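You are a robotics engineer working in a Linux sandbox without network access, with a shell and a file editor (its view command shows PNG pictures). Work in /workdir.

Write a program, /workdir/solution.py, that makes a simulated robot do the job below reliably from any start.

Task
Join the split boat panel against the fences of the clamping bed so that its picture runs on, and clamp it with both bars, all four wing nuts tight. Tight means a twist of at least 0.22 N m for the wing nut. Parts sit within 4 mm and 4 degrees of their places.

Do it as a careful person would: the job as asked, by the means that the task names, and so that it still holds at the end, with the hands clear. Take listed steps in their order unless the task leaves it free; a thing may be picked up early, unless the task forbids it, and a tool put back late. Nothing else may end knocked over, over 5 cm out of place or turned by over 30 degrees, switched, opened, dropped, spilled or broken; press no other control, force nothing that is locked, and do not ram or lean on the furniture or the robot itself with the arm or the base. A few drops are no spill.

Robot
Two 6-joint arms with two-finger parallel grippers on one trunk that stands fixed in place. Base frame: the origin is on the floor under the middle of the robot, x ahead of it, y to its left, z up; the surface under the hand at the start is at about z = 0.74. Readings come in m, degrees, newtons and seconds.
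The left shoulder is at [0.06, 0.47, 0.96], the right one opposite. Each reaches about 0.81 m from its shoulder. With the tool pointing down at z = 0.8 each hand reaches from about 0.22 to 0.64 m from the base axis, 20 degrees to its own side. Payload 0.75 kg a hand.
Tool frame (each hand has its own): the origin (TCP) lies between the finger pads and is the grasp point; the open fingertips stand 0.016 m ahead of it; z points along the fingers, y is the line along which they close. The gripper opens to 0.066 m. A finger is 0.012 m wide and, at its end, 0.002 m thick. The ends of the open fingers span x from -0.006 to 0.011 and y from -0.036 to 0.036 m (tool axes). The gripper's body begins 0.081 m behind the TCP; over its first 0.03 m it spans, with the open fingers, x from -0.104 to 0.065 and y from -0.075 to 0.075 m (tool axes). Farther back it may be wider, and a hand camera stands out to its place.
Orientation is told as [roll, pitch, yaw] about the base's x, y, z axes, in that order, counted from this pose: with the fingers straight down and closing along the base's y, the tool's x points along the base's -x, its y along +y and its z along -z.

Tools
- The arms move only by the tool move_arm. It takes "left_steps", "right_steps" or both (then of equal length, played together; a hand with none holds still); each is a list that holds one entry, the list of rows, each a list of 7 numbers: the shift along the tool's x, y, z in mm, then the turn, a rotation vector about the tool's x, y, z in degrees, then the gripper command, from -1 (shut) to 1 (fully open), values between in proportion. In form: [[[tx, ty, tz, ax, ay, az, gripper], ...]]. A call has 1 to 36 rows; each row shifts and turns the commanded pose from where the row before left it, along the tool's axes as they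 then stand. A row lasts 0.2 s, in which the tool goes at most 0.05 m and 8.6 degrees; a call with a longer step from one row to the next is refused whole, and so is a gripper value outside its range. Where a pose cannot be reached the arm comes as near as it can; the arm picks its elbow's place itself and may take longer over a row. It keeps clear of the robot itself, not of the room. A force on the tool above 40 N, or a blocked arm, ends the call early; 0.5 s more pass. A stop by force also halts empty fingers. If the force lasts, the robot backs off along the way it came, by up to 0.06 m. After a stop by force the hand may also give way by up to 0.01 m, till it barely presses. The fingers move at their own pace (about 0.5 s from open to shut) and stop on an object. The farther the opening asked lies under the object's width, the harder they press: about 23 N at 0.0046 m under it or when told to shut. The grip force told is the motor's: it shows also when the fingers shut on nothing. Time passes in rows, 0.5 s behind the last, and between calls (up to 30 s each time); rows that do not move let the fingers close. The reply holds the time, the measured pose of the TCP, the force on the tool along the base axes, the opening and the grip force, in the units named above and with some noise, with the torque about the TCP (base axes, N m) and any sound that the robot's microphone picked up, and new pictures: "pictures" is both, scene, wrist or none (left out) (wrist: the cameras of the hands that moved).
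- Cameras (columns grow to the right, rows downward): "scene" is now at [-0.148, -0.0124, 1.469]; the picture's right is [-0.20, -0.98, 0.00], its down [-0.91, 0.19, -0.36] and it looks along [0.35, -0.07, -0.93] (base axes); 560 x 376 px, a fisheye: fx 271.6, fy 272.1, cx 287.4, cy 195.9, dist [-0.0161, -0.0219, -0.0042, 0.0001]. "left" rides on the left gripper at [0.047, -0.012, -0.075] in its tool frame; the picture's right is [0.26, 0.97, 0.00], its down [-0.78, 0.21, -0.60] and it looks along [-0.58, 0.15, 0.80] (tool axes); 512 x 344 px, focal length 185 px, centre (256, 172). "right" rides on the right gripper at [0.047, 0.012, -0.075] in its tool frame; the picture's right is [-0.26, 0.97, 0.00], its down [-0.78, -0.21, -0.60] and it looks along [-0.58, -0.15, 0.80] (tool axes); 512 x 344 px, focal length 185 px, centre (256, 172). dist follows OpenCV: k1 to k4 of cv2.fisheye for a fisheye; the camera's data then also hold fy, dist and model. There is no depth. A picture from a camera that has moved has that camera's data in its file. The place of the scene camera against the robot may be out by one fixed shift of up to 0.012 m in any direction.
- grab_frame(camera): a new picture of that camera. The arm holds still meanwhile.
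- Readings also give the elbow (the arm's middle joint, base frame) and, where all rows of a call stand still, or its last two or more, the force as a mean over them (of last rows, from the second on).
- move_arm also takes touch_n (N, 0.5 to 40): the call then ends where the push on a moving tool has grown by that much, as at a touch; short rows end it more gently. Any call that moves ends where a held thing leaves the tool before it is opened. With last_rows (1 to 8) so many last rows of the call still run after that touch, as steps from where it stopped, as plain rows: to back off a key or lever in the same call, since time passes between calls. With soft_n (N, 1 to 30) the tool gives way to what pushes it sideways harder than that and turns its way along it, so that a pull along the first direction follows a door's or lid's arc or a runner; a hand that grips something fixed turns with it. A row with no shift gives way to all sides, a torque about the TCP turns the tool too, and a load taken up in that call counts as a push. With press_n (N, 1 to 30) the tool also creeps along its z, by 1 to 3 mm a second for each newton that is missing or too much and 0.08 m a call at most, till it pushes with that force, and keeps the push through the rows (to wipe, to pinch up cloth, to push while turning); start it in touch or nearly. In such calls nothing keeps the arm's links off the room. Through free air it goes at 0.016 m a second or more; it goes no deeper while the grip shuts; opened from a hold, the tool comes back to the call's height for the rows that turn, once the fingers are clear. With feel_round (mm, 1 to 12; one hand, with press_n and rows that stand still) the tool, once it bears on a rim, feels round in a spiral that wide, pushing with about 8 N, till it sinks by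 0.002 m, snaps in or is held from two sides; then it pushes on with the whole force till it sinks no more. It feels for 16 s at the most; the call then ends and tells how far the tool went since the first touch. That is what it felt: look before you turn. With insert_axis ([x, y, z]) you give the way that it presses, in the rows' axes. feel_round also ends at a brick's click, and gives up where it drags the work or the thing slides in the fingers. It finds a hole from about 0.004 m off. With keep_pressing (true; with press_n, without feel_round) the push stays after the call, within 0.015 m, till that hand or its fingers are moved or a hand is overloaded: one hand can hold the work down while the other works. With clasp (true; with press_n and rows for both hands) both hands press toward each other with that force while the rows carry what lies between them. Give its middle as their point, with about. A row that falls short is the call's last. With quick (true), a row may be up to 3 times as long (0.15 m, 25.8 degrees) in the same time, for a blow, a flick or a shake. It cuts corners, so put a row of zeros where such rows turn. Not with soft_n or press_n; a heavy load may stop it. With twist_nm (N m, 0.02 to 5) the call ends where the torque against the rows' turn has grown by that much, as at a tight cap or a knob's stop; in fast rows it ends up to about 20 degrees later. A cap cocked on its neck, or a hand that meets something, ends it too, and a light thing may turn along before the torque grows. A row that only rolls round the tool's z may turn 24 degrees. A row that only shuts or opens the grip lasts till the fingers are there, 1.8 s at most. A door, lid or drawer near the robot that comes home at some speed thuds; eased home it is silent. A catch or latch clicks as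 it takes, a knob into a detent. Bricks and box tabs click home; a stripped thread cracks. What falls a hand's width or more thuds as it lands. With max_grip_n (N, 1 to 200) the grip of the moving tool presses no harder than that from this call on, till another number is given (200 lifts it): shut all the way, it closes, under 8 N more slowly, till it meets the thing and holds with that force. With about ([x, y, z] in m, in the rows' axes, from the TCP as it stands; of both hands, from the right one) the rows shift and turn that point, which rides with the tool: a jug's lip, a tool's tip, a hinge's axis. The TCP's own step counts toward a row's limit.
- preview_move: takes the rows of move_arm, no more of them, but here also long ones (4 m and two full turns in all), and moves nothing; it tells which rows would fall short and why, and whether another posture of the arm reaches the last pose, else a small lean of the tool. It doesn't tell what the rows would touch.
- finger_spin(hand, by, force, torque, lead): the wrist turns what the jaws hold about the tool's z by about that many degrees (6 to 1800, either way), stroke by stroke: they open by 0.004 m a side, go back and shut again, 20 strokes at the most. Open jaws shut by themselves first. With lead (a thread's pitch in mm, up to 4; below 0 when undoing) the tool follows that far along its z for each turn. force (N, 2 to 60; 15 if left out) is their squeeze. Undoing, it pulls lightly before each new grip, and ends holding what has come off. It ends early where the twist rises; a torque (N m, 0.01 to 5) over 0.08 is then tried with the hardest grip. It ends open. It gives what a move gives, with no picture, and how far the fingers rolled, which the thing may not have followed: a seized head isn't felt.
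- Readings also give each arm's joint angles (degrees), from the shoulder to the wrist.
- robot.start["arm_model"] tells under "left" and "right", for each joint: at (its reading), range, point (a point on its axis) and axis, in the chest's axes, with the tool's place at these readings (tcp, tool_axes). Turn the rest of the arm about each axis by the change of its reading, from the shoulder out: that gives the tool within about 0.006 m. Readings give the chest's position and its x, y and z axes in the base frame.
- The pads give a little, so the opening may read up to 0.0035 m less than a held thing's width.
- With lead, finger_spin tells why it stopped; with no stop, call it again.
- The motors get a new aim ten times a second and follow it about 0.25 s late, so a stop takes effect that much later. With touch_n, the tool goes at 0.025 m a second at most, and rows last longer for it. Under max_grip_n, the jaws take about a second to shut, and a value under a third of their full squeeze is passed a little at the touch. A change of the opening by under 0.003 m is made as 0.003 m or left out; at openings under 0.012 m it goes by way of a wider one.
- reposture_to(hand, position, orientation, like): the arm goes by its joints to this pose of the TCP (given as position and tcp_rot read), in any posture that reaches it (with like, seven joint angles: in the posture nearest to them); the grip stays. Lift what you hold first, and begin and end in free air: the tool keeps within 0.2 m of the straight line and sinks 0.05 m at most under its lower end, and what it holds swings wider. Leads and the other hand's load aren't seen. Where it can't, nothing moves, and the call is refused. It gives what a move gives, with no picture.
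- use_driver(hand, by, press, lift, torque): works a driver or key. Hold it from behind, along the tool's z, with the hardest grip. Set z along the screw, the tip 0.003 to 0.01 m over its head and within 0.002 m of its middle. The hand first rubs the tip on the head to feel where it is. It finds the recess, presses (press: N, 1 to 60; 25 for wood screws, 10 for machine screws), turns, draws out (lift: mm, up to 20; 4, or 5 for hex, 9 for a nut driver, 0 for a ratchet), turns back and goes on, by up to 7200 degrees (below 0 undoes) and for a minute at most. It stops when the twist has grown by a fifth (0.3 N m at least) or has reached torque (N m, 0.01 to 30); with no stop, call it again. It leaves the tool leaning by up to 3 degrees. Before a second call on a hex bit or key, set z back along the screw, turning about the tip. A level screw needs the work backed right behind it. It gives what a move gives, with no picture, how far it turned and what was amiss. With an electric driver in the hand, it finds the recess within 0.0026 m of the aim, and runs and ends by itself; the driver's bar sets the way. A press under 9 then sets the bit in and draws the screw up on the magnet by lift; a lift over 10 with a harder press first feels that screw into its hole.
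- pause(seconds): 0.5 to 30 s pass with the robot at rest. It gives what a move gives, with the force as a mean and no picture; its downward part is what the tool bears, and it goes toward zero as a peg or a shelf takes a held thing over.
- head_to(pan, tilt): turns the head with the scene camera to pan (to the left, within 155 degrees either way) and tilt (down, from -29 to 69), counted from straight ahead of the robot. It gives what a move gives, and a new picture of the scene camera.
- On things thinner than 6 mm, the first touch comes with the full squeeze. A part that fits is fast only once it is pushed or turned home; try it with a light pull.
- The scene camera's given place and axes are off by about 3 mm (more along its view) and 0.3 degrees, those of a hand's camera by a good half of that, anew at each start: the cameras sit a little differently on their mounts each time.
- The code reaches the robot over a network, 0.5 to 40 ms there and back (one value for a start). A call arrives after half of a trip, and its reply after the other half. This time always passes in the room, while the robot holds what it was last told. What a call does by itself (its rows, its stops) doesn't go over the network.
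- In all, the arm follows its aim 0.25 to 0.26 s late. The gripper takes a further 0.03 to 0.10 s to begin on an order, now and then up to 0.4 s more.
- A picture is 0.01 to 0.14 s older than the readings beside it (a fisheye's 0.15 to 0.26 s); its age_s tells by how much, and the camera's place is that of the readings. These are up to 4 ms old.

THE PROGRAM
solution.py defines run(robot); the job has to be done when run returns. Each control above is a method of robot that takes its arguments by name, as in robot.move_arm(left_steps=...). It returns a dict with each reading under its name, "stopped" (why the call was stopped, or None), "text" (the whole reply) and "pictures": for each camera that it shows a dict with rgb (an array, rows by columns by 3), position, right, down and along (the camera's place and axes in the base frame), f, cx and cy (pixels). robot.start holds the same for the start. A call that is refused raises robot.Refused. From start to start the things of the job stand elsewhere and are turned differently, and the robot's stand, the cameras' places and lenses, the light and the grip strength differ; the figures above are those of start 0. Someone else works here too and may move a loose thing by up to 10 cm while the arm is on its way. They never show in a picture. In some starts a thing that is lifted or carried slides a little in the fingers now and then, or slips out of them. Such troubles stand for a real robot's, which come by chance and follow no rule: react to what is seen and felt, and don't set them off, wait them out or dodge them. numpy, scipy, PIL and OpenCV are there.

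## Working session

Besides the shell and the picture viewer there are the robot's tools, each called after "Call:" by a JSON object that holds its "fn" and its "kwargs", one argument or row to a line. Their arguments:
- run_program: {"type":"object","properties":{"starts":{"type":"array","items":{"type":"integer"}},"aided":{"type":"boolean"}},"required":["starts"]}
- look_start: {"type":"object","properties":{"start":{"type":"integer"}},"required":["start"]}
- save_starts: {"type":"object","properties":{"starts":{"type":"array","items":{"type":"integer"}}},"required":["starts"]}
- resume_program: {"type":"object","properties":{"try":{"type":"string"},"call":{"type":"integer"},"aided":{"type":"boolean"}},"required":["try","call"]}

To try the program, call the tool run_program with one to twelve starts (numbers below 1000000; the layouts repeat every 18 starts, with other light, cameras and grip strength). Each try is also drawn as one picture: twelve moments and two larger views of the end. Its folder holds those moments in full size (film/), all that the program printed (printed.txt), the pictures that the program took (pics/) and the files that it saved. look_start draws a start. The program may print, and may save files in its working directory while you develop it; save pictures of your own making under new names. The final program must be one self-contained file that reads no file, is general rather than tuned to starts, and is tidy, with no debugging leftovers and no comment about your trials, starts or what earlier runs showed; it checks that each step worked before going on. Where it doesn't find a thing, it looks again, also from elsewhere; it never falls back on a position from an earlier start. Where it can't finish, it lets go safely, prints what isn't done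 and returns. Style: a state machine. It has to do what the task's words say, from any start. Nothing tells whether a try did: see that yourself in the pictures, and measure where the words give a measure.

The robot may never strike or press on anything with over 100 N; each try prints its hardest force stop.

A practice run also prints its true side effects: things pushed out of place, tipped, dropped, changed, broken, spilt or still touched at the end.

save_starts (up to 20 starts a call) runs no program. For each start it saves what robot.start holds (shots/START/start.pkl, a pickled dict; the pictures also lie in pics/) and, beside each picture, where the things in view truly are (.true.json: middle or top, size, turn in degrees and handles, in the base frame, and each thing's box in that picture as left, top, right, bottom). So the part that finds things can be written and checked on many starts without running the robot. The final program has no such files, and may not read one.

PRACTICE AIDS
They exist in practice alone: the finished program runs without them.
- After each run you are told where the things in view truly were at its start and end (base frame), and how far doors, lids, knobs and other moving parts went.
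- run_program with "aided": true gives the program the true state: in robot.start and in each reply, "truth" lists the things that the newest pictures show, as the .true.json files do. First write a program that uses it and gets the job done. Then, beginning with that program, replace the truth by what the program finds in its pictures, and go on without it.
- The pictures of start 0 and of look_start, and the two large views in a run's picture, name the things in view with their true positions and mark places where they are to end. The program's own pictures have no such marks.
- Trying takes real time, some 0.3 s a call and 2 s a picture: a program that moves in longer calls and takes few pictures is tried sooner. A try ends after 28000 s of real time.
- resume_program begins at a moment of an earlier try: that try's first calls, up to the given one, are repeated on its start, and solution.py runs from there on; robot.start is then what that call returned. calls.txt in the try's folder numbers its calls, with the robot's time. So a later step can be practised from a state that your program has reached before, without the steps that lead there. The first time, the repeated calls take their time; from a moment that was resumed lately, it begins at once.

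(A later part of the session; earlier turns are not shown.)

```bash
cd /workdir; cat src/32_search.py src/34_find.py; cat dev/dev.py; cat dev/rp.py
```

```text
class Chart:
    """A level plane as pictures show it from above, in cells laid out along a frame's x and y."""

    def __init__(self, views, plane, reach, cell):
        self.plane, self.cell = plane, cell
        self.spots = np.stack(np.meshgrid(*(np.arange(-r, r, cell) for r in reach), [0], indexing='ij'), -1)[:, :, 0]
        self.points = carry(plane, self.spots)
        self.tones = np.zeros(self.points.shape, np.float32)
        self.best = np.zeros(self.points.shape[:2])
        for view in views:
            sight = self.points - view.pose[:3, 3]
            pixels = view.project(self.points)
            worth = -sight[..., 2] / np.sum(sight ** 2, -1) * view.shows(pixels) * (sight @ view.pose[:3, 2] > 0.02)
            better = worth > self.best
            self.best[better] = worth[better]
            self.tones[better] = view.tones(pixels)[better]

    def unlike(self, tones):
        """How little each cell looks like a colour, from 0 to 1."""
        doubt = TONE_DOUBT + np.linalg.norm(tones[..., 1:], axis=-1, keepdims=True) * np.array([0, 0.12, 0.15])
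        distance = np.sum(((self.tones - tones) / doubt) ** 2, -1)
        return (distance / (distance + 4)).astype(np.float32)

    def correlate(self, model, reach, yaws):
        """Where the fine detail is most like that around the middle of a model: (score, pose)."""
        def detail(tones):
            mixed = np.float32(tones * (1, 4, 2))
            return mixed - cv2.GaussianBlur(mixed, (0, 0), 6)

        spots, seen = Chart([], ORIGIN, reach, self.cell).spots, detail(self.tones)
        drawings = [cv2.GaussianBlur(from_above([(model, turn(2, yaw))], spots)[1], (0, 0), 0.8) for yaw in yaws]
        scores = np.array([cv2.matchTemplate(seen, detail(tone(drawn)), cv2.TM_CCOEFF_NORMED) for drawn in drawings])
        k, i, j = np.unravel_index(scores.argmax(), scores.shape)
        return scores.max(), self.plane @ level(*(self.spots[i, j] - spots[0, 0]), yaws[k])

    def match(self, model, stance, ground, yaws, count):
        """The best places of a model against the costs of what else may lie there: (score, pose)."""
        half = int(np.linalg.norm(carry(stance, model.corners)[:, :2], axis=1).max() / self.cell) + 1
        steps = np.arange(-half, half + 1) * self.cell
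        below = np.stack(np.meshgrid(steps, steps, [-9.0], indexing='ij'), -1).reshape(-1, 3)
        _, colours, which = cast([(model, stance)], 9 * Z, unit(below))
        kinds, kind = np.unique(colours.round(), axis=0, return_inverse=True)
        kind = np.where(which < 0, -1, kind.ravel()).reshape(len(steps), -1)
        area = np.sum(kind >= 0)
        layers = [((kind == k).astype(np.float32) / area, np.where(self.best > 0, ground - self.unlike(tone(colour)), -0.4))
                  for k, colour in enumerate(kinds) if np.sum(kind == k) > 0.02 * area]
        scores = []
        for yaw in yaws:
            turning = cv2.getRotationMatrix2D((half, half), yaw / DEG, 1)
            scores.append(sum(cv2.filter2D(gain, -1, cv2.warpAffine(shape, turning, shape.shape))
                              for shape, gain in layers))
        scores, found = np.array(scores), []
        for _ in range(count):
            k, i, j = np.unravel_index(scores.argmax(), scores.shape)
            found.append((scores[k, i, j], self.plane @ level(*self.spots[i, j], yaws[k])))
            near = np.linalg.norm(self.spots - self.spots[i, j], axis=-1) < 0.45 * half * self.cell
            scores[np.abs(wrap(yaws - yaws[k]))[:, None, None] < np.where(near, 40 * DEG, 0)] = -1
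        return found


SEARCHED = (0.33, 0.6)      # how far from the bed's middle things are looked for
SCATTER = np.r_[np.eye(3), -np.eye(3)] * 12 * MM


def brassiness(tones):
    """How much tones look like brass, from 0 to 1."""
    bright, red, yellow = np.moveaxis(tones, -1, 0)
    glare = np.maximum(bright - 4.9, 0)
    return np.clip((yellow + 0.1 * glare - 0.08) / 0.12, 0, 1) * np.clip((red + 0.5 * glare + 0.02) / 0.06, 0, 1)


class Patch:
    """A small window of a picture, square to the line of sight to a point: where it shows brass."""
    CELL, HALF = 2 * MM, 18

    def __init__(self, view, point, others):
        self.eye = view.pose[:3, 3]
        sight = unit(point - self.eye)
        across = unit(np.cross(sight, view.pose[:3, 1]))
        self.axes = np.array([across, np.cross(sight, across)])
        self.grid = np.stack(np.meshgrid(*[np.arange(-self.HALF, self.HALF + 1)] * 2, indexing='ij'), -1)
        points = point + self.grid @ self.axes * self.CELL
        pixels = view.project(points)
        depth, behind, _ = cast(others, self.eye, unit(points - self.eye).reshape(-1, 3))
        vague = (brassiness(tone(behind)) > 0.5) | (depth < np.linalg.norm(point - self.eye) - 25 * MM)
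        self.shown = view.shows(pixels) & ~vague.reshape(pixels.shape[:2])
        self.brass = brassiness(view.tones(pixels)) * self.shown
        self.point = point

    def blob(self):
        """Keep the blob nearest the middle; the point of the window at its centre."""
        count, labels = cv2.connectedComponents(cv2.dilate(np.uint8(self.brass > 0.5), np.ones((2, 2), np.uint8)))
        nearness = np.bincount(labels.ravel(), (self.brass * np.exp(-np.sum(self.grid ** 2, -1) / 100)).ravel())
        self.brass = self.brass * (labels == 1 + nearness[1:].argmax()) if count > 1 else self.brass
        return self.point + np.tensordot(self.brass, self.grid) / (self.brass.sum() + 1e-6) @ self.axes * self.CELL

    def overlap(self, points):
        """For each cloud of points, the intersection over union of its outline with the brass."""
        size = 2 * self.HALF + 1
        cells = np.clip(np.round((points - self.point) @ self.axes.T / self.CELL).astype(int) + self.HALF, 0, size - 1)
        drawn = np.zeros((len(points), size, size), bool)
        drawn[np.arange(len(points))[:, None], cells[..., 0], cells[..., 1]] = True
        both = np.tensordot(drawn, self.brass)
        return both / (np.sum(drawn & self.shown, (1, 2)) + self.brass.sum() - both + 1e-6)


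@functools.cache
def nut_attitudes():
    """Attitudes of a nut about its middle, spread evenly, and a cloud of points inside it in each."""
    grid = np.stack(np.meshgrid(*(np.arange(a, b, 1.4 * MM) for a, b in zip(NUT.low, NUT.high))), -1).reshape(-1, 3)
    gaps = NUT.gap(grid)
    cloud = grid[(gaps < -0.6 * MM) & (gaps > -2 * MM)] - NUT_MIDDLE
    poses = [turn(2, yaw) @ turn(0, tilt * DEG) @ turn(2, spin * DEG)
             for tilt in range(0, 181, 18) for spin in range(0, 180, 18)
             for yaw in np.linspace(0, 2 * np.pi, 1 + int(20 * np.sin(tilt * DEG)), endpoint=False)]
    return np.array(poses), np.array([carry(pose, cloud) for pose in poses], np.float32)


def facing_views(views, points, most=3):
    """The nearest pictures that show most of these points, newest first among equals."""
    def shown(view):
        ahead = (points - view.pose[:3, 3]) @ view.pose[:3, 2] > 0.02
        return np.mean(view.shows(view.project(points)) & ahead)

    worth = [shown(view) ** 3 / np.linalg.norm(view.pose[:3, 3] - points.mean(0)) for view in views]
    return [views[k] for k in np.argsort(worth)[::-1][:most] if worth[k] > 0.4]


def from_above(placed, points):
    """The height and the colour of what lies topmost at each point; the table where nothing does."""
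    depth, colours, _ = cast(placed, 50 * Z, unit(points.reshape(-1, 3) - 50 * Z))
    heights = 50 + unit(points.reshape(-1, 3) - 50 * Z)[:, 2] * depth
    return np.maximum(heights, -BOARD_DROP * MM).reshape(points.shape[:-1]), colours.reshape(points.shape)


def unrest(model, pose, others):
    """How far a thing at that pose would float in the air or stick in the others."""
    points = np.r_[model.skin, model.skin * 0.2 + (model.low + model.high) * 0.4]
    return abs(clearance(carry(pose, points), [*others, (TABLE, ORIGIN)]))


def nut_spots(views, others):
    """Points at which the pictures show a blob of brass, the most likely first."""
    spots = []
    for view in views:
        chart = Chart([view], shift(z=6 * MM), SEARCHED, 2.5 * MM)
        brass = np.float32(brassiness(chart.tones) * (chart.best > 0))
        score = cv2.GaussianBlur(brass, (0, 0), 3.5) - cv2.blur(brass, (31, 31))
        peaks = (score == cv2.dilate(score, np.ones((13, 13), np.uint8))) & (score > 0.15)
        for point, worth in zip(chart.points[peaks], score[peaks] * chart.best[peaks]):
            _, behind, _ = cast(others, view.pose[:3, 3], unit(point - view.pose[:3, 3] + SCATTER))
            if brassiness(tone(behind)).mean() < 0.3 and SURROUNDS.gap(point + 20 * MM * Z) > -10 * MM:
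                spots.append((worth, point))
    found = []
    for _, point in sorted(spots, key=lambda spot: -spot[0]):
        if all(np.linalg.norm(point - other) > 25 * MM for other in found):
            found.append(point)
    return found


def fit_nut(views, point, others):
    """The best fit of a nut that lies near a point, whatever its attitude; None if no picture shows it."""
    views = facing_views(views, point + SCATTER)
    if not views:
        return None
    for _ in range(2):
        patches = [Patch(view, point, others) for view in views]
        matrix = np.diag([0.01, 0.01, 0.05])
        target = matrix @ np.r_[point[:2], from_above(others, point)[0] + 10 * MM]
        for patch in patches:
            middle = patch.blob()
            across = patch.axes.T @ patch.axes * min(1, patch.brass.sum() / 60)
            matrix, target = matrix + across, target + across @ middle
        point = np.linalg.solve(matrix, target)
    attitudes, clouds = nut_attitudes()
    scores = np.mean([patch.overlap(clouds + np.float32(point)) for patch in patches], 0)
    fits = []
    while len(fits) < 5 and scores.max() > 0.25:
        k = scores.argmax()
        scores[np.sum(attitudes[:, :3, :3] * attitudes[k, :3, :3], (1, 2)) > 2.7] = 0
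        fit = fit_pose(views, NUT, shift(*point) @ attitudes[k] @ shift(*-NUT_MIDDLE),
                       belief(4, 14), others, (1.4, 1, 1))
        cloud = carry(fit.pose, clouds[0] + NUT_MIDDLE)
        likeness = np.mean([patch.overlap(cloud[None]) for patch in patches])
        fit.worth = fit.share + likeness - unrest(NUT, fit.pose, others) / (30 * MM)
        fits.append(fit)
    return max(fits, key=lambda fit: fit.worth, default=None)


def rested(model, place, stance, others):
    """The poses in which a long thing would come to rest if it were let down at a level place."""
    corners = carry(stance, model.corners)
    spots = np.c_[every(*np.linspace(corners.min(0), corners.max(0), 9).T[:2]).T, np.zeros(81)]
    heights = from_above(others, carry(place, spots))[0]
    planes = [linprog((0, middle, 1), -(spots + Z), -heights, bounds=(None, None)).x for middle in (-6 * MM, 6 * MM)]
    return [place @ shift(z=height - place[2, 3]) @ turn(1, -np.arctan(along)) @ turn(0, np.arctan(across))
            @ shift(z=-corners[:, 2].min()) @ stance for along, across, height in np.unique(np.round(planes, 3), axis=0)]


def fit_long(views, model, others, faces):
    """Fits of a piece or a bar where it may lie, rolled about its length by one of these angles."""
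    chart = Chart(views, shift(z=17 * MM), SEARCHED, 3 * MM)
    colours = BOARD_GREY, TABLE_WOOD, TABLE_GREEN, from_above(others, chart.points)[1]
    ground = np.min([chart.unlike(tone(np.float32(colour))) for colour in colours], 0).clip(0, 0.8)
    ground[SURROUNDS.gap(chart.points) < -20 * MM] = 0
    yaws = np.arange(0, 180 if model is BAR else 360, 6) * DEG
    fits = []
    for stance in turn(0, np.array(faces) * DEG):
        for likeness, place in chart.match(model, stance, ground, yaws, 5):
            for guess in rested(model, place, stance, others) if likeness > -0.05 else ():
                near = facing_views(views, carry(guess, model.skin[::20]), 4)
                if near:
                    fit = fit_pose(near, model, guess, belief(8, (8, 3, 5)), others, (3, 2, 1, 1))
                    fit.worth = fit.share + likeness - unrest(model, fit.pose, others) / (30 * MM)
                    fits.append(fit)
    return fits
"dev-only: tracing and checkpoints around the real program"
from dbg import *
from rec import *
import os
def P(p): return '(%.1f,%.1f,%.1f|%.1f/%.1f)'%(*p[:3,3]/MM,heading(p[:3,0])/DEG,np.arccos(np.clip(p[2,2],-1,1))/DEG)
ROBOT=[None]
def say(*a): r=ROBOT[0]; print('%4d %5.0f'%(r.n,r.t),*a)
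def trace(cls,name,before=None,after=None):
    f=getattr(cls,name)
    def g(s,*a,**k):
        if before: before(s,*a,**k)
        r=f(s,*a,**k)
        if after: after(s,r,*a,**k)
        return r
    g.__name__=name; setattr(cls,name,g)
def truth(job,kind):
    r=ROBOT[0]; T=getattr(r,'truth',{}); bed=T.get('clamping bed')
    if not bed: return ''
    b=np.r_[bed[0]['centre'][:2],.752]
    return ' TRUE '+' '.join('(%d,%d,%d|%d/%d)'%(*np.round((np.array(x['centre'])-b)/MM),x['yaw'],x.get('tilt',0)) for x in T.get(kind,[]))
LAST={}
_fit=sol.fit_pose
def fit_pose(*a,**k):
    f=_fit(*a,**k); LAST['fit']=f; LAST.setdefault('shares',[]).append(f.share); return f
sol.fit_pose=fit_pose
def F(): f=LAST['fit']; return 's%.2f n%d'%(f.share,f.count)
def install():
    trace(Lookout,'identify',after=lambda s,r,v,T:say('identify',*[t.name[:3]+(P(t.pose) if t.known else '?') for t in T]))
    trace(Lookout,'track',after=lambda s,r,t,*a:say('  track',t.name,P(t.pose),F(),truth(s,t.name)))
    trace(Lookout,'register',after=lambda s,r,*a:say('  register',to_six(LAST['fit'].pose)*[1e3,1e3,1e3,57,57,57],F()))
    def mg0(s,arm,*a): LAST['grip']=arm.load.grip
    trace(Lookout,'measure_grip',mg0,lambda s,r,arm,*a:say('  grip change',to_six(shift(*-PAD)@arm.load.grip@inverse(LAST['grip'])@shift(*PAD))*[1e3,1e3,1e3,57,57,57],F(),'w %.1f'%(arm.width/MM),P(arm.pose@arm.load.grip),truth(s,arm.load.name)))
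    def pl(s,r,t,g):
        pose=t.pose; out=[]
        for st in r[1]: out.append('%s w%d %d>%d %s'%(st.arm.side[0],st.hold.width/MM,lean_of(pose@st.hold.pose)/DEG,lean_of(st.release@st.hold.pose)/DEG,P(st.release))); pose=st.rest
        say('plan',t.name,P(t.pose),'%.1f'%r[0],' ; '.join(out))
    trace(Planner,'plan',after=pl)
    trace(Hands,'let_go',lambda s,arm,rest,*a:say('  let go',P(arm.pose@arm.load.grip)))
    trace(Hands,'push',lambda s,t,p,w,d,b:say('push',t.name,w,'%.1f'%(d/MM)),lambda s,r,*a:say('  by',r.side,'lean %d'%(lean_of(r.pose)/DEG)))
    trace(Arm,'settle',after=lambda s,r,g,*a,**k:VERBOSE and say('    settle',(s.pose[:3,3]-g[:3,3])/MM,'%.1f'%(apart(s.pose,g)[1]/DEG)))
    def ck(job):
        for a in job.hands.arms: assert not a.load
        save(job,ROBOT[0],'c%d'%ROBOT[0].n)
    trace(Job,'choose',ck)
    def rec(s):
        say('recover',F()); LAST['troubles']=LAST.get('troubles',0)+1
        if LAST['troubles']>CAP['troubles']: raise RuntimeError('dev cap')
    trace(Job,'recover',rec)
    def late(*a,**k):
        LAST.setdefault('t0',ROBOT[0].t)
        if ROBOT[0].t-LAST['t0']>CAP['time']: raise RuntimeError('dev time cap')
    trace(Cell,'look',late)
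    trace(Arm,'take_aim',after=lambda s,r,g,p,*a:VERBOSE and say('    aimed',((s.finely(g,p)-s.q)[3:]*s.linkage.hand/MM)))
    trace(Arm,'dip',lambda s,p,h,*a,**k:LAST.update(z=carry(s.pose,p)),lambda s,r,p,h,*a,**k:VERBOSE and say('    dip from',LAST['z']/MM,'asked %.1f got'%(h/MM),carry(s.pose,p)/MM,'F',s.force,'w %.1f'%(s.width/MM)))
    trace(Clamper,'guide',after=lambda s,r,arm,poses,*a:say('    guide asked',P(poses[-1]),'got',P(arm.pose@arm.load.grip),'F',arm.force,'tw %.2f'%arm.twist))
    trace(Arm,'roll',after=lambda s,r,a,*b,**k:VERBOSE and say('    roll %.0f -> %.1f lead %.1f tw %.2f'%(a/DEG,s.rolled/DEG,(s.command-s.q)[5]*s.linkage.sense/DEG,s.twist),carry(s.pose,FINGERTIPS)/MM,'w %.1f'%(s.width/MM)))
    trace(Clamper,'find_wings',after=lambda s,r,arm,n:say('  wings',P(n.pose),'s%.2f'%max(LAST['shares'][-12:]),'lean %d'%(lean_of(arm.pose)/DEG),arm.side,truth(s,n.name)))
    trace(Clamper,'turn_nut',after=lambda s,r,n,**k:say('TURNED',stud_under(n),n.strokes))
    trace(Lookout,'follow_bench',after=lambda s,r,m:say('  bench moved',P(m),F(),'now',inverse(s.base)[:2,3]/MM,getattr(ROBOT[0],'truth',{}).get('clamping bed',[{}])[0].get('centre')))
    trace(Arm,'haul',after=lambda s,r,g:say('  hauled',s.side,(s.pose[:3,3]-g[:3,3])/MM,'lean %d'%(lean_of(s.pose)/DEG)))
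CAP=dict(troubles=7,time=2300)
VERBOSE=True
install()
def start(robot,resume=None,then=None):
    with recorded(robot) as robot:
        ROBOT[0]=robot
        if resume:
            job=load(robot,'/workdir/runs/%s/c%d.ck'%resume); robot.n=resume[1]
            job.state=job.choose; job.failed=None
            (then or Job.run)(job)
        else: Job(robot).run()
        say('END')
"dev-only: replays the replies of an earlier run, for looking into the vision"
import dev, json
from dev import *
class Replay(Rec):
    def __init__(s,run,n=0):
        s.run='/workdir/runs/'+run; s.log={x[0]:x for x in pickle.load(open(s.run+'/log.pkl','rb'))[1]}; s.n=n; s.t=0; s.truth={}
        calls=[k for k,x in sorted(s.log.items()) if x[1] in('grab_frame','head_to')]; files=sorted(glob.glob(s.run+'/pics/*.png'),key=lambda f:int(os.path.basename(f).split('_')[0]))
        s.files=dict(zip(calls[::-1],files[::-1]))
    def reply(s,n):
        _,name,kw,r=s.log[n]; r={**(s.log[max(k for k in s.log if k<=n and 'time_s' in s.log[k][3])][3]),**r}; r['pictures']={}; s.t=r.get('time_s',0)
        for f in [s.files[n]] if n in s.files else []:
            side=f[:-4].split('_')[-1]; p=json.load(open(f[:-4]+'.json')); p['rgb']=cv2.imread(f)[...,::-1].copy(); r['pictures'][side]=p
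        if r.get('truth') and r['pictures']:
            t=r['truth']; t=t['things'] if isinstance(t,dict) else t
            for k in {x['name'] for x in t}: s.truth[k]=[x for x in t if x['name']==k]
        return r
    def __getattr__(s,name):
        def g(**kw):
            s.n+=1; assert s.log[s.n][1]==name,(s.n,name,s.log[s.n][1]); return s.reply(s.n)
        return g
def at(run,n,ck=None):
    "the job of the last checkpoint before call n, with the arms as at call n"
    r=Replay(run,n); ROBOT[0]=r
    ck=ck or max(k for k in (int(os.path.basename(f)[1:-3]) for f in glob.glob(r.run+'/c*.ck')) if k<=n)
    job=load(r,r.run+'/c%d.ck'%ck)
    for a in job.hands.arms: a.take(r.reply(n))
    return job
def view(job,n):
    r=ROBOT[0]; rep=r.reply(n); side=list(rep['pictures'])[0]; arm=job.hands.arms[side=='right']; arm.take(rep); r.n=n-1
    return arm,job.hands.look(arm)
def looks(run,a,b):
    r=Replay(run); return [n for n in range(a,b+1) if n in r.log and r.log[n][1]=='grab_frame']
def show(ims,cols=2,scale=1): cv2.imwrite('/workdir/v/a.png',mont([np.ascontiguousarray(i[::-1,::-1]) for i in ims],cols,scale))
```

```bash
cd /workdir; cat dev/q5.py; cd dev; python3 q5.py 031 2>&1 | cut -c1-330 | head -12; grep -h TURNED ../runs/031_*/out.txt | awk '{printf "%s%s:%s ", $4,$5,$6} END {print ""}'; cat ed.py
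```

```text
import pickle,glob,sys
for d in sorted(glob.glob('/workdir/runs/%s_*'%sys.argv[1])):
    k0=0
    for n,name,kw,r in pickle.load(open(d+'/log.pkl','rb'))[1]:
        odd={k:v for k,v in r.items() if ('short' in k or 'short' in str(v)[:300]) and k!='truth'}
        if odd and k0<5: k0+=1; s=[k for k in kw if 'steps' in k][0]; print(d[-2:],n,len(kw[s][0]),r[s[:-5]+'joint angles'],r[s[:-5]+'position'],str(odd)[:230])
57 748 29 [33.2, -4.5, 0.0, 152.6, -46.4, 36.6, -124.6] [0.282, -0.4273, 0.8293] {'right hand out of reach, approached as far as the arm can': "row 21 (row 21: the arm would meet the robot's body; short by 0.001 m and 6.0 degrees)"}
57 750 15 [28.3, -4.2, 0.0, 152.7, -37.4, 34.4, -130.2] [0.2722, -0.4337, 0.8206] {'right hand out of reach, approached as far as the arm can': "row 2 (row 2: the arm would meet the robot's body; short by 0.008 m and 6.0 degrees)"}
57 751 13 [28.3, -4.1, 0.0, 152.7, -37.4, 34.4, -129.9] [0.2721, -0.4338, 0.8202] {'right hand out of reach, approached as far as the arm can': "row 1 (row 1: the arm would meet the robot's body; short by 0.038 m and 6.0 degrees)"}
57 757 8 [46.3, 5.7, 0.0, 150.4, -48.8, 40.0, -57.0] [0.2646, -0.3954, 0.8039] {'right hand out of reach, approached as far as the arm can': "row 4 (row 4: the arm would meet the robot's body; short by 0.007 m and 7.0 degrees)"}
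58 186 3 [72.9, 60.8, 0.0, 45.8, 1.8, 54.4, 139.5] [0.2441, 0.1467, 0.78] {'right hand out of reach, approached as far as the arm can': "row 2 (row 2: the arm would meet the robot's body; short by 0.005 m and 0.0 degrees)"}
58 187 2 [72.9, 60.9, 0.0, 45.7, 1.8, 54.4, 139.5] [0.2441, 0.1468, 0.7799] {'right hand out of reach, approached as far as the arm can': "row 1 (row 1: the arm would meet the robot's body; short by 0.009 m and 1.0 degrees)"}
58 660 3 [73.5, 59.1, 0.0, 48.9, 0.1, 53.0, 141.2] [0.2411, 0.142, 0.781] {'right hand out of reach, approached as far as the arm can': "row 2 (row 2: the arm would meet the robot's body; short by 0.009 m and 0.0 degrees)"}
58 661 2 [73.5, 59.1, 0.0, 48.9, 0.1, 53.0, 141.2] [0.2411, 0.142, 0.781] {'right hand out of reach, approached as far as the arm can': "row 1 (row 1: the arm would meet the robot's body; short by 0.011 m and 0.0 degrees)"}
68 269 11 [84.4, 12.7, 0.0, 130.7, -52.9, 51.8, -89.1] [0.214, 0.1828, 0.8428] {'left hand out of reach, approached as far as the arm can': "row 8 (row 8: the arm would meet the robot's body; short by 0.007 m and 7.0 degrees)"}
69 272 3 [72.1, 48.2, 0.0, 76.7, -42.3, 76.6, -56.2] [0.328, 0.0676, 0.7993] {'left hand out of reach, approached as far as the arm can': "row 1 (row 1: the arm would meet the robot's body; short by 0.005 m and 0.0 degrees)"}
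69 273 3 [72.1, 48.2, 0.0, 76.7, -42.4, 76.4, -56.2] [0.3281, 0.0672, 0.7989] {'left hand out of reach, approached as far as the arm can': "row 1 (row 1: the arm would meet the robot's body; short by 0.006 m and 1.0 degrees)"}
69 274 3 [72.1, 48.2, 0.0, 76.7, -42.4, 76.4, -56.2] [0.3281, 0.0672, 0.7989] {'left hand out of reach, approached as far as the arm can': "row 1 (row 1: the arm would meet the robot's body; short by 0.008 m and 1.0 degrees)"}
(-55,-115):12 (-55,115):11 (-55,-115):12 (-55,115):11 (-55,115):12 (-55,-115):11 (-55,115):12 (-55,-115):11 (55,115):13 (55,-115):12 (55,115):13 (55,-115):12 (-55,-115):12 (-55,115):12 (-55,-115):12 (-55,115):12 (-55,-115):12 (-55,115):12 (-55,-115):12 (-55,115):12 (55,-115):12 (55,115):11 (55,-115):12 (55,115):11 (-55,-115):13 (-55,115):10 (-55,-115):13 (-55,115):10 (55,115):12 (55,-115):11 (55,115):12 (55,-115):13 (-55,-115):13 
def sub(p,*pairs):
    p='/workdir/src/'+p.replace('.py','')+'.py'; s=open(p).read()
    for a,b in pairs:
        assert s.count(a)==1,(p,s.count(a),a); s=s.replace(a,b)
    open(p,'w').write(s)
def cut(p,a,b,new):
    p='/workdir/src/'+p.replace('.py','')+'.py'; s=open(p).read(); i=s.index(a); j=s.index(b,i) if b else len(s)
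    open(p,'w').write(s[:i]+new+s[j:])
```

```bash
cd /workdir; cat src/30_vision.py
```

```text
# -------------------------------------------------------------------------------------- vision

TONE_MIX = np.array([[1 / 3, 1.2, -1.66], [1 / 3, -1.2, 2.66], [1 / 3, 0, -1]], np.float32)
TONE_DOUBT = np.array([0.4, 0.09, 0.06], np.float32)


class View:
    """A picture with its camera's pose.  `free` marks the pixels that the fingers leave free."""

    def __init__(self, picture):
        self.rgb = np.asarray(picture['rgb'])
        self.pose = frame([picture['right'], picture['down'], picture['along']], picture['position'])
        self.focal = np.array([picture['f'], picture.get('fy', picture['f'])])
        self.centre = np.array([picture['cx'], picture['cy']])
        self.fisheye = picture.get('dist')
        self.free = np.ones(self.rgb.shape[:2], bool)
        self.tint = np.zeros(3, np.float32)

    def pixels(self, local):
        """Where points given in the camera's frame show."""
        flat = local[..., :2] / np.maximum(local[..., 2:], 1e-3)
        if self.fisheye is not None:
            radius = np.linalg.norm(flat, axis=-1, keepdims=True) + 1e-9
            angle = np.arctan(radius)
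            flat = flat / radius * angle * np.polyval(np.r_[np.flip(self.fisheye), 1], angle ** 2)
        return flat * self.focal + self.centre

    def project(self, points):
        return self.pixels(carry(inverse(self.pose), points))

    def rays(self, pixels):
        flat = (pixels.reshape(-1, 2) - self.centre) / self.focal
        return unit(np.c_[flat, np.ones(len(flat))]) @ self.pose[:3, :3].T

    def shows(self, pixels):
        height, width = self.free.shape
        column, row = np.moveaxis(np.clip(pixels, -1, width).astype(int), -1, 0)
        inside = (column > 0) & (column < width - 1) & (row > 0) & (row < height - 1)
        return inside & self.free[row * inside, column * inside]

    def blurred(self, blur):
        return cv2.GaussianBlur(self.rgb.astype(np.float32), (0, 0), blur)

    def sample(self, pixels, blur):
        """The colours at a table of pixels."""
        where = np.clip(pixels - 0.5, -9, 999).astype(np.float32)
        return cv2.remap(self.blurred(blur), where[..., 0], where[..., 1], cv2.INTER_LINEAR)

    def tones(self, pixels, blur=0.6):
        """The tones at a table of pixels, without the picture's own light and colour cast."""
        return tone(self.sample(pixels, blur)) - self.tint


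def tone(colours):
    """Brightness, redness and yellowness, on a scale on which light and colour cast only add.

    The yellowness is nil for grey and for plain wood, high for brass and low for the dark bars.
    """
    return np.log(colours + 14.0) @ TONE_MIX


def changes(colours, cues):
    """How the tones change along short lines of colours."""
    return np.diff(colours, axis=-2) / (colours.mean(-2, keepdims=True) + 14) @ TONE_MIX @ cues


@dataclass
class Edges:
    """Points on a model's edges, and the lines in one picture on which they were seen."""
    points: np.ndarray
    pixels: np.ndarray
    normals: np.ndarray
    quality: np.ndarray

    def misfit(self, view, relative):
        """Each point's distance in pixels from its line, and how that changes with the model's pose."""
        local = carry(relative, self.points)
        error = np.sum((view.pixels(local) - self.pixels) * self.normals, 1)
        pull = np.c_[self.normals, -np.sum(self.normals * local[:, :2], 1) / local[:, 2]]
        pull = pull * (view.focal[0] / local[:, 2:]) @ relative[:3, :3]
        return error, np.c_[pull, np.cross(self.points, pull)]


def find_edges(view, model, pose, others, scale, reach=6):
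    """Look for a model's edges within reach * scale pixels of where they should show.

    The colours across each edge are worked out from the models and slid along the picture's.
    """
    origin = view.pose[:3, 3]
    points = carry(pose, model.points)
    sight = points - origin
    facing = np.einsum('nkj,nj->nk', model.faces, unit(sight) @ pose[:3, :3]) < 0
    pixels = view.project(points)
    along = view.project(points + model.tangents @ pose[:3, :3].T * model.steps[:, None]) - pixels
    wanted = facing.any(1) & ~(model.smooth & facing.all(1)) & (sight @ view.pose[:3, 2] > 0.02)
    wanted &= view.shows(pixels) & (model.ranks < np.linalg.norm(along, axis=1) / (2.5 * scale))
    placed = [(model, pose), *others]
    kept = np.flatnonzero(wanted)
    kept = kept[cast(placed, origin, unit(sight[kept]))[0] > np.linalg.norm(sight[kept], axis=1) - 1.5 * MM]
    along = unit(along[kept])
    normals = along[:, ::-1] * (-1, 1)

    def across(count):
        steps = (np.arange(count) - (count - 1) / 2) * 0.5 * scale
        return pixels[kept, None] + steps[:, None] * normals[:, None]

    clear = view.shows(across(14)[:, [0, -1]]).all(1)
    kept, along, normals = kept[clear], along[clear], normals[clear]
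    if not len(kept):
        return Edges(np.zeros((0, 3)), np.zeros((0, 2)), np.zeros((0, 2)), np.zeros(0))
    drawn = cast(placed, origin, view.rays(across(20)))[1].reshape(len(kept), 20, 3)
    drawn = changes(cv2.GaussianBlur(drawn, (7, 1), 1.5)[:, 2:-2], model.cues)
    line = across(16 + 4 * reach)
    blur = 0.55 * scale
    seen = sum(view.sample(line + k * scale * along[:, None], blur) for k in (-1, 0, 1)) / 3
    seen = changes(np.lib.stride_tricks.sliding_window_view(seen, 16, axis=1).swapaxes(2, 3), model.cues)
    window = np.hanning(19)[2:-2]
    strength = np.einsum('nkc,nkc,k->cn', drawn, drawn, window)[..., None]
    match = np.einsum('nkc,nskc,k->cns', drawn, seen, window)
    if model.shiny:
        match = np.hypot(match[0] / np.sqrt(strength[0] + 2e-4), match[2].clip(0) / np.sqrt(strength[2] + 2e-4))
    else:
        match = match.sum(0) / np.sqrt(strength.sum(0) + 1e-3)
    match /= np.sqrt(np.einsum('nskc,nskc,k->ns', seen, seen, window) + 1e-3)
    slides = np.arange(-2 * reach, 2 * reach + 1)
    best = np.clip((match - 0.15 * (slides / (2 * reach)) ** 2).argmax(1), 1, 4 * reach - 1)
    before, peak, after = (match[np.arange(len(kept)), best + k] for k in (-1, 0, 1))
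    slide = slides[best] + np.clip(0.5 * (before - after) / np.minimum(before - 2 * peak + after, -1e-6), -1, 1)
    plain = strength.sum((0, 2)) > 2e-3
    return Edges(model.points[kept][plain], (pixels[kept] + normals * (0.5 * scale * slide)[:, None])[plain],
                 normals[plain], np.clip((peak[plain] - 0.45) / 0.35, 0, 1))


@dataclass
class Fit:
    """A fitted pose, the share and number of edge points that bear it out, and its information."""
    pose: np.ndarray
    share: float
    count: float
    information: np.ndarray
    worth: float = 0.0


def belief(millimetres, degrees, pose=ORIGIN):
    """The information in a guess, from its doubt along and about the axes of a frame in which it has that pose."""
    lever = np.cross(pose[:3, 3], pose[:3, :3].T).T
    motion = np.block([[pose[:3, :3], lever], [np.zeros((3, 3)), pose[:3, :3]]])
    weighted = motion / np.r_[np.ones(3) * millimetres * MM, np.ones(3) * degrees * DEG][:, None]
    return weighted.T @ weighted


def fit_pose(views, model, guess, prior, others=(), scales=(2, 1, 1)):
    """Fit a model's pose to pictures, from a guess and the belief in it."""
    pose = guess
    for number, scale in enumerate(scales):
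        reach = 6 if number < len(scales) - 1 else 3
        found = [(view, find_edges(view, model, pose, others, scale, reach)) for view in views]
        quality = np.concatenate([edges.quality for _, edges in found])
        for tolerance in np.array([4, 3, 2, 1.5, 1, 0.7, 0.7]) * scale:
            parts = [edges.misfit(view, inverse(view.pose) @ pose) for view, edges in found]
            error, slope = (np.concatenate(part) for part in zip(*parts))
            weight = quality / (1 + (error / tolerance) ** 2) ** 2
            information = slope.T @ (slope * weight[:, None]) / (1.5 * scale) ** 2
            pull = slope.T @ (error * weight) / (1.5 * scale) ** 2 + prior @ to_six(inverse(guess) @ pose)
            pose = pose @ to_pose(-np.linalg.solve(information + prior, pull))
    count = np.sum(quality * (np.abs(error) < 1.2 * scales[-1]))
    return Fit(pose, count / max(len(error), 1), count, information)
```

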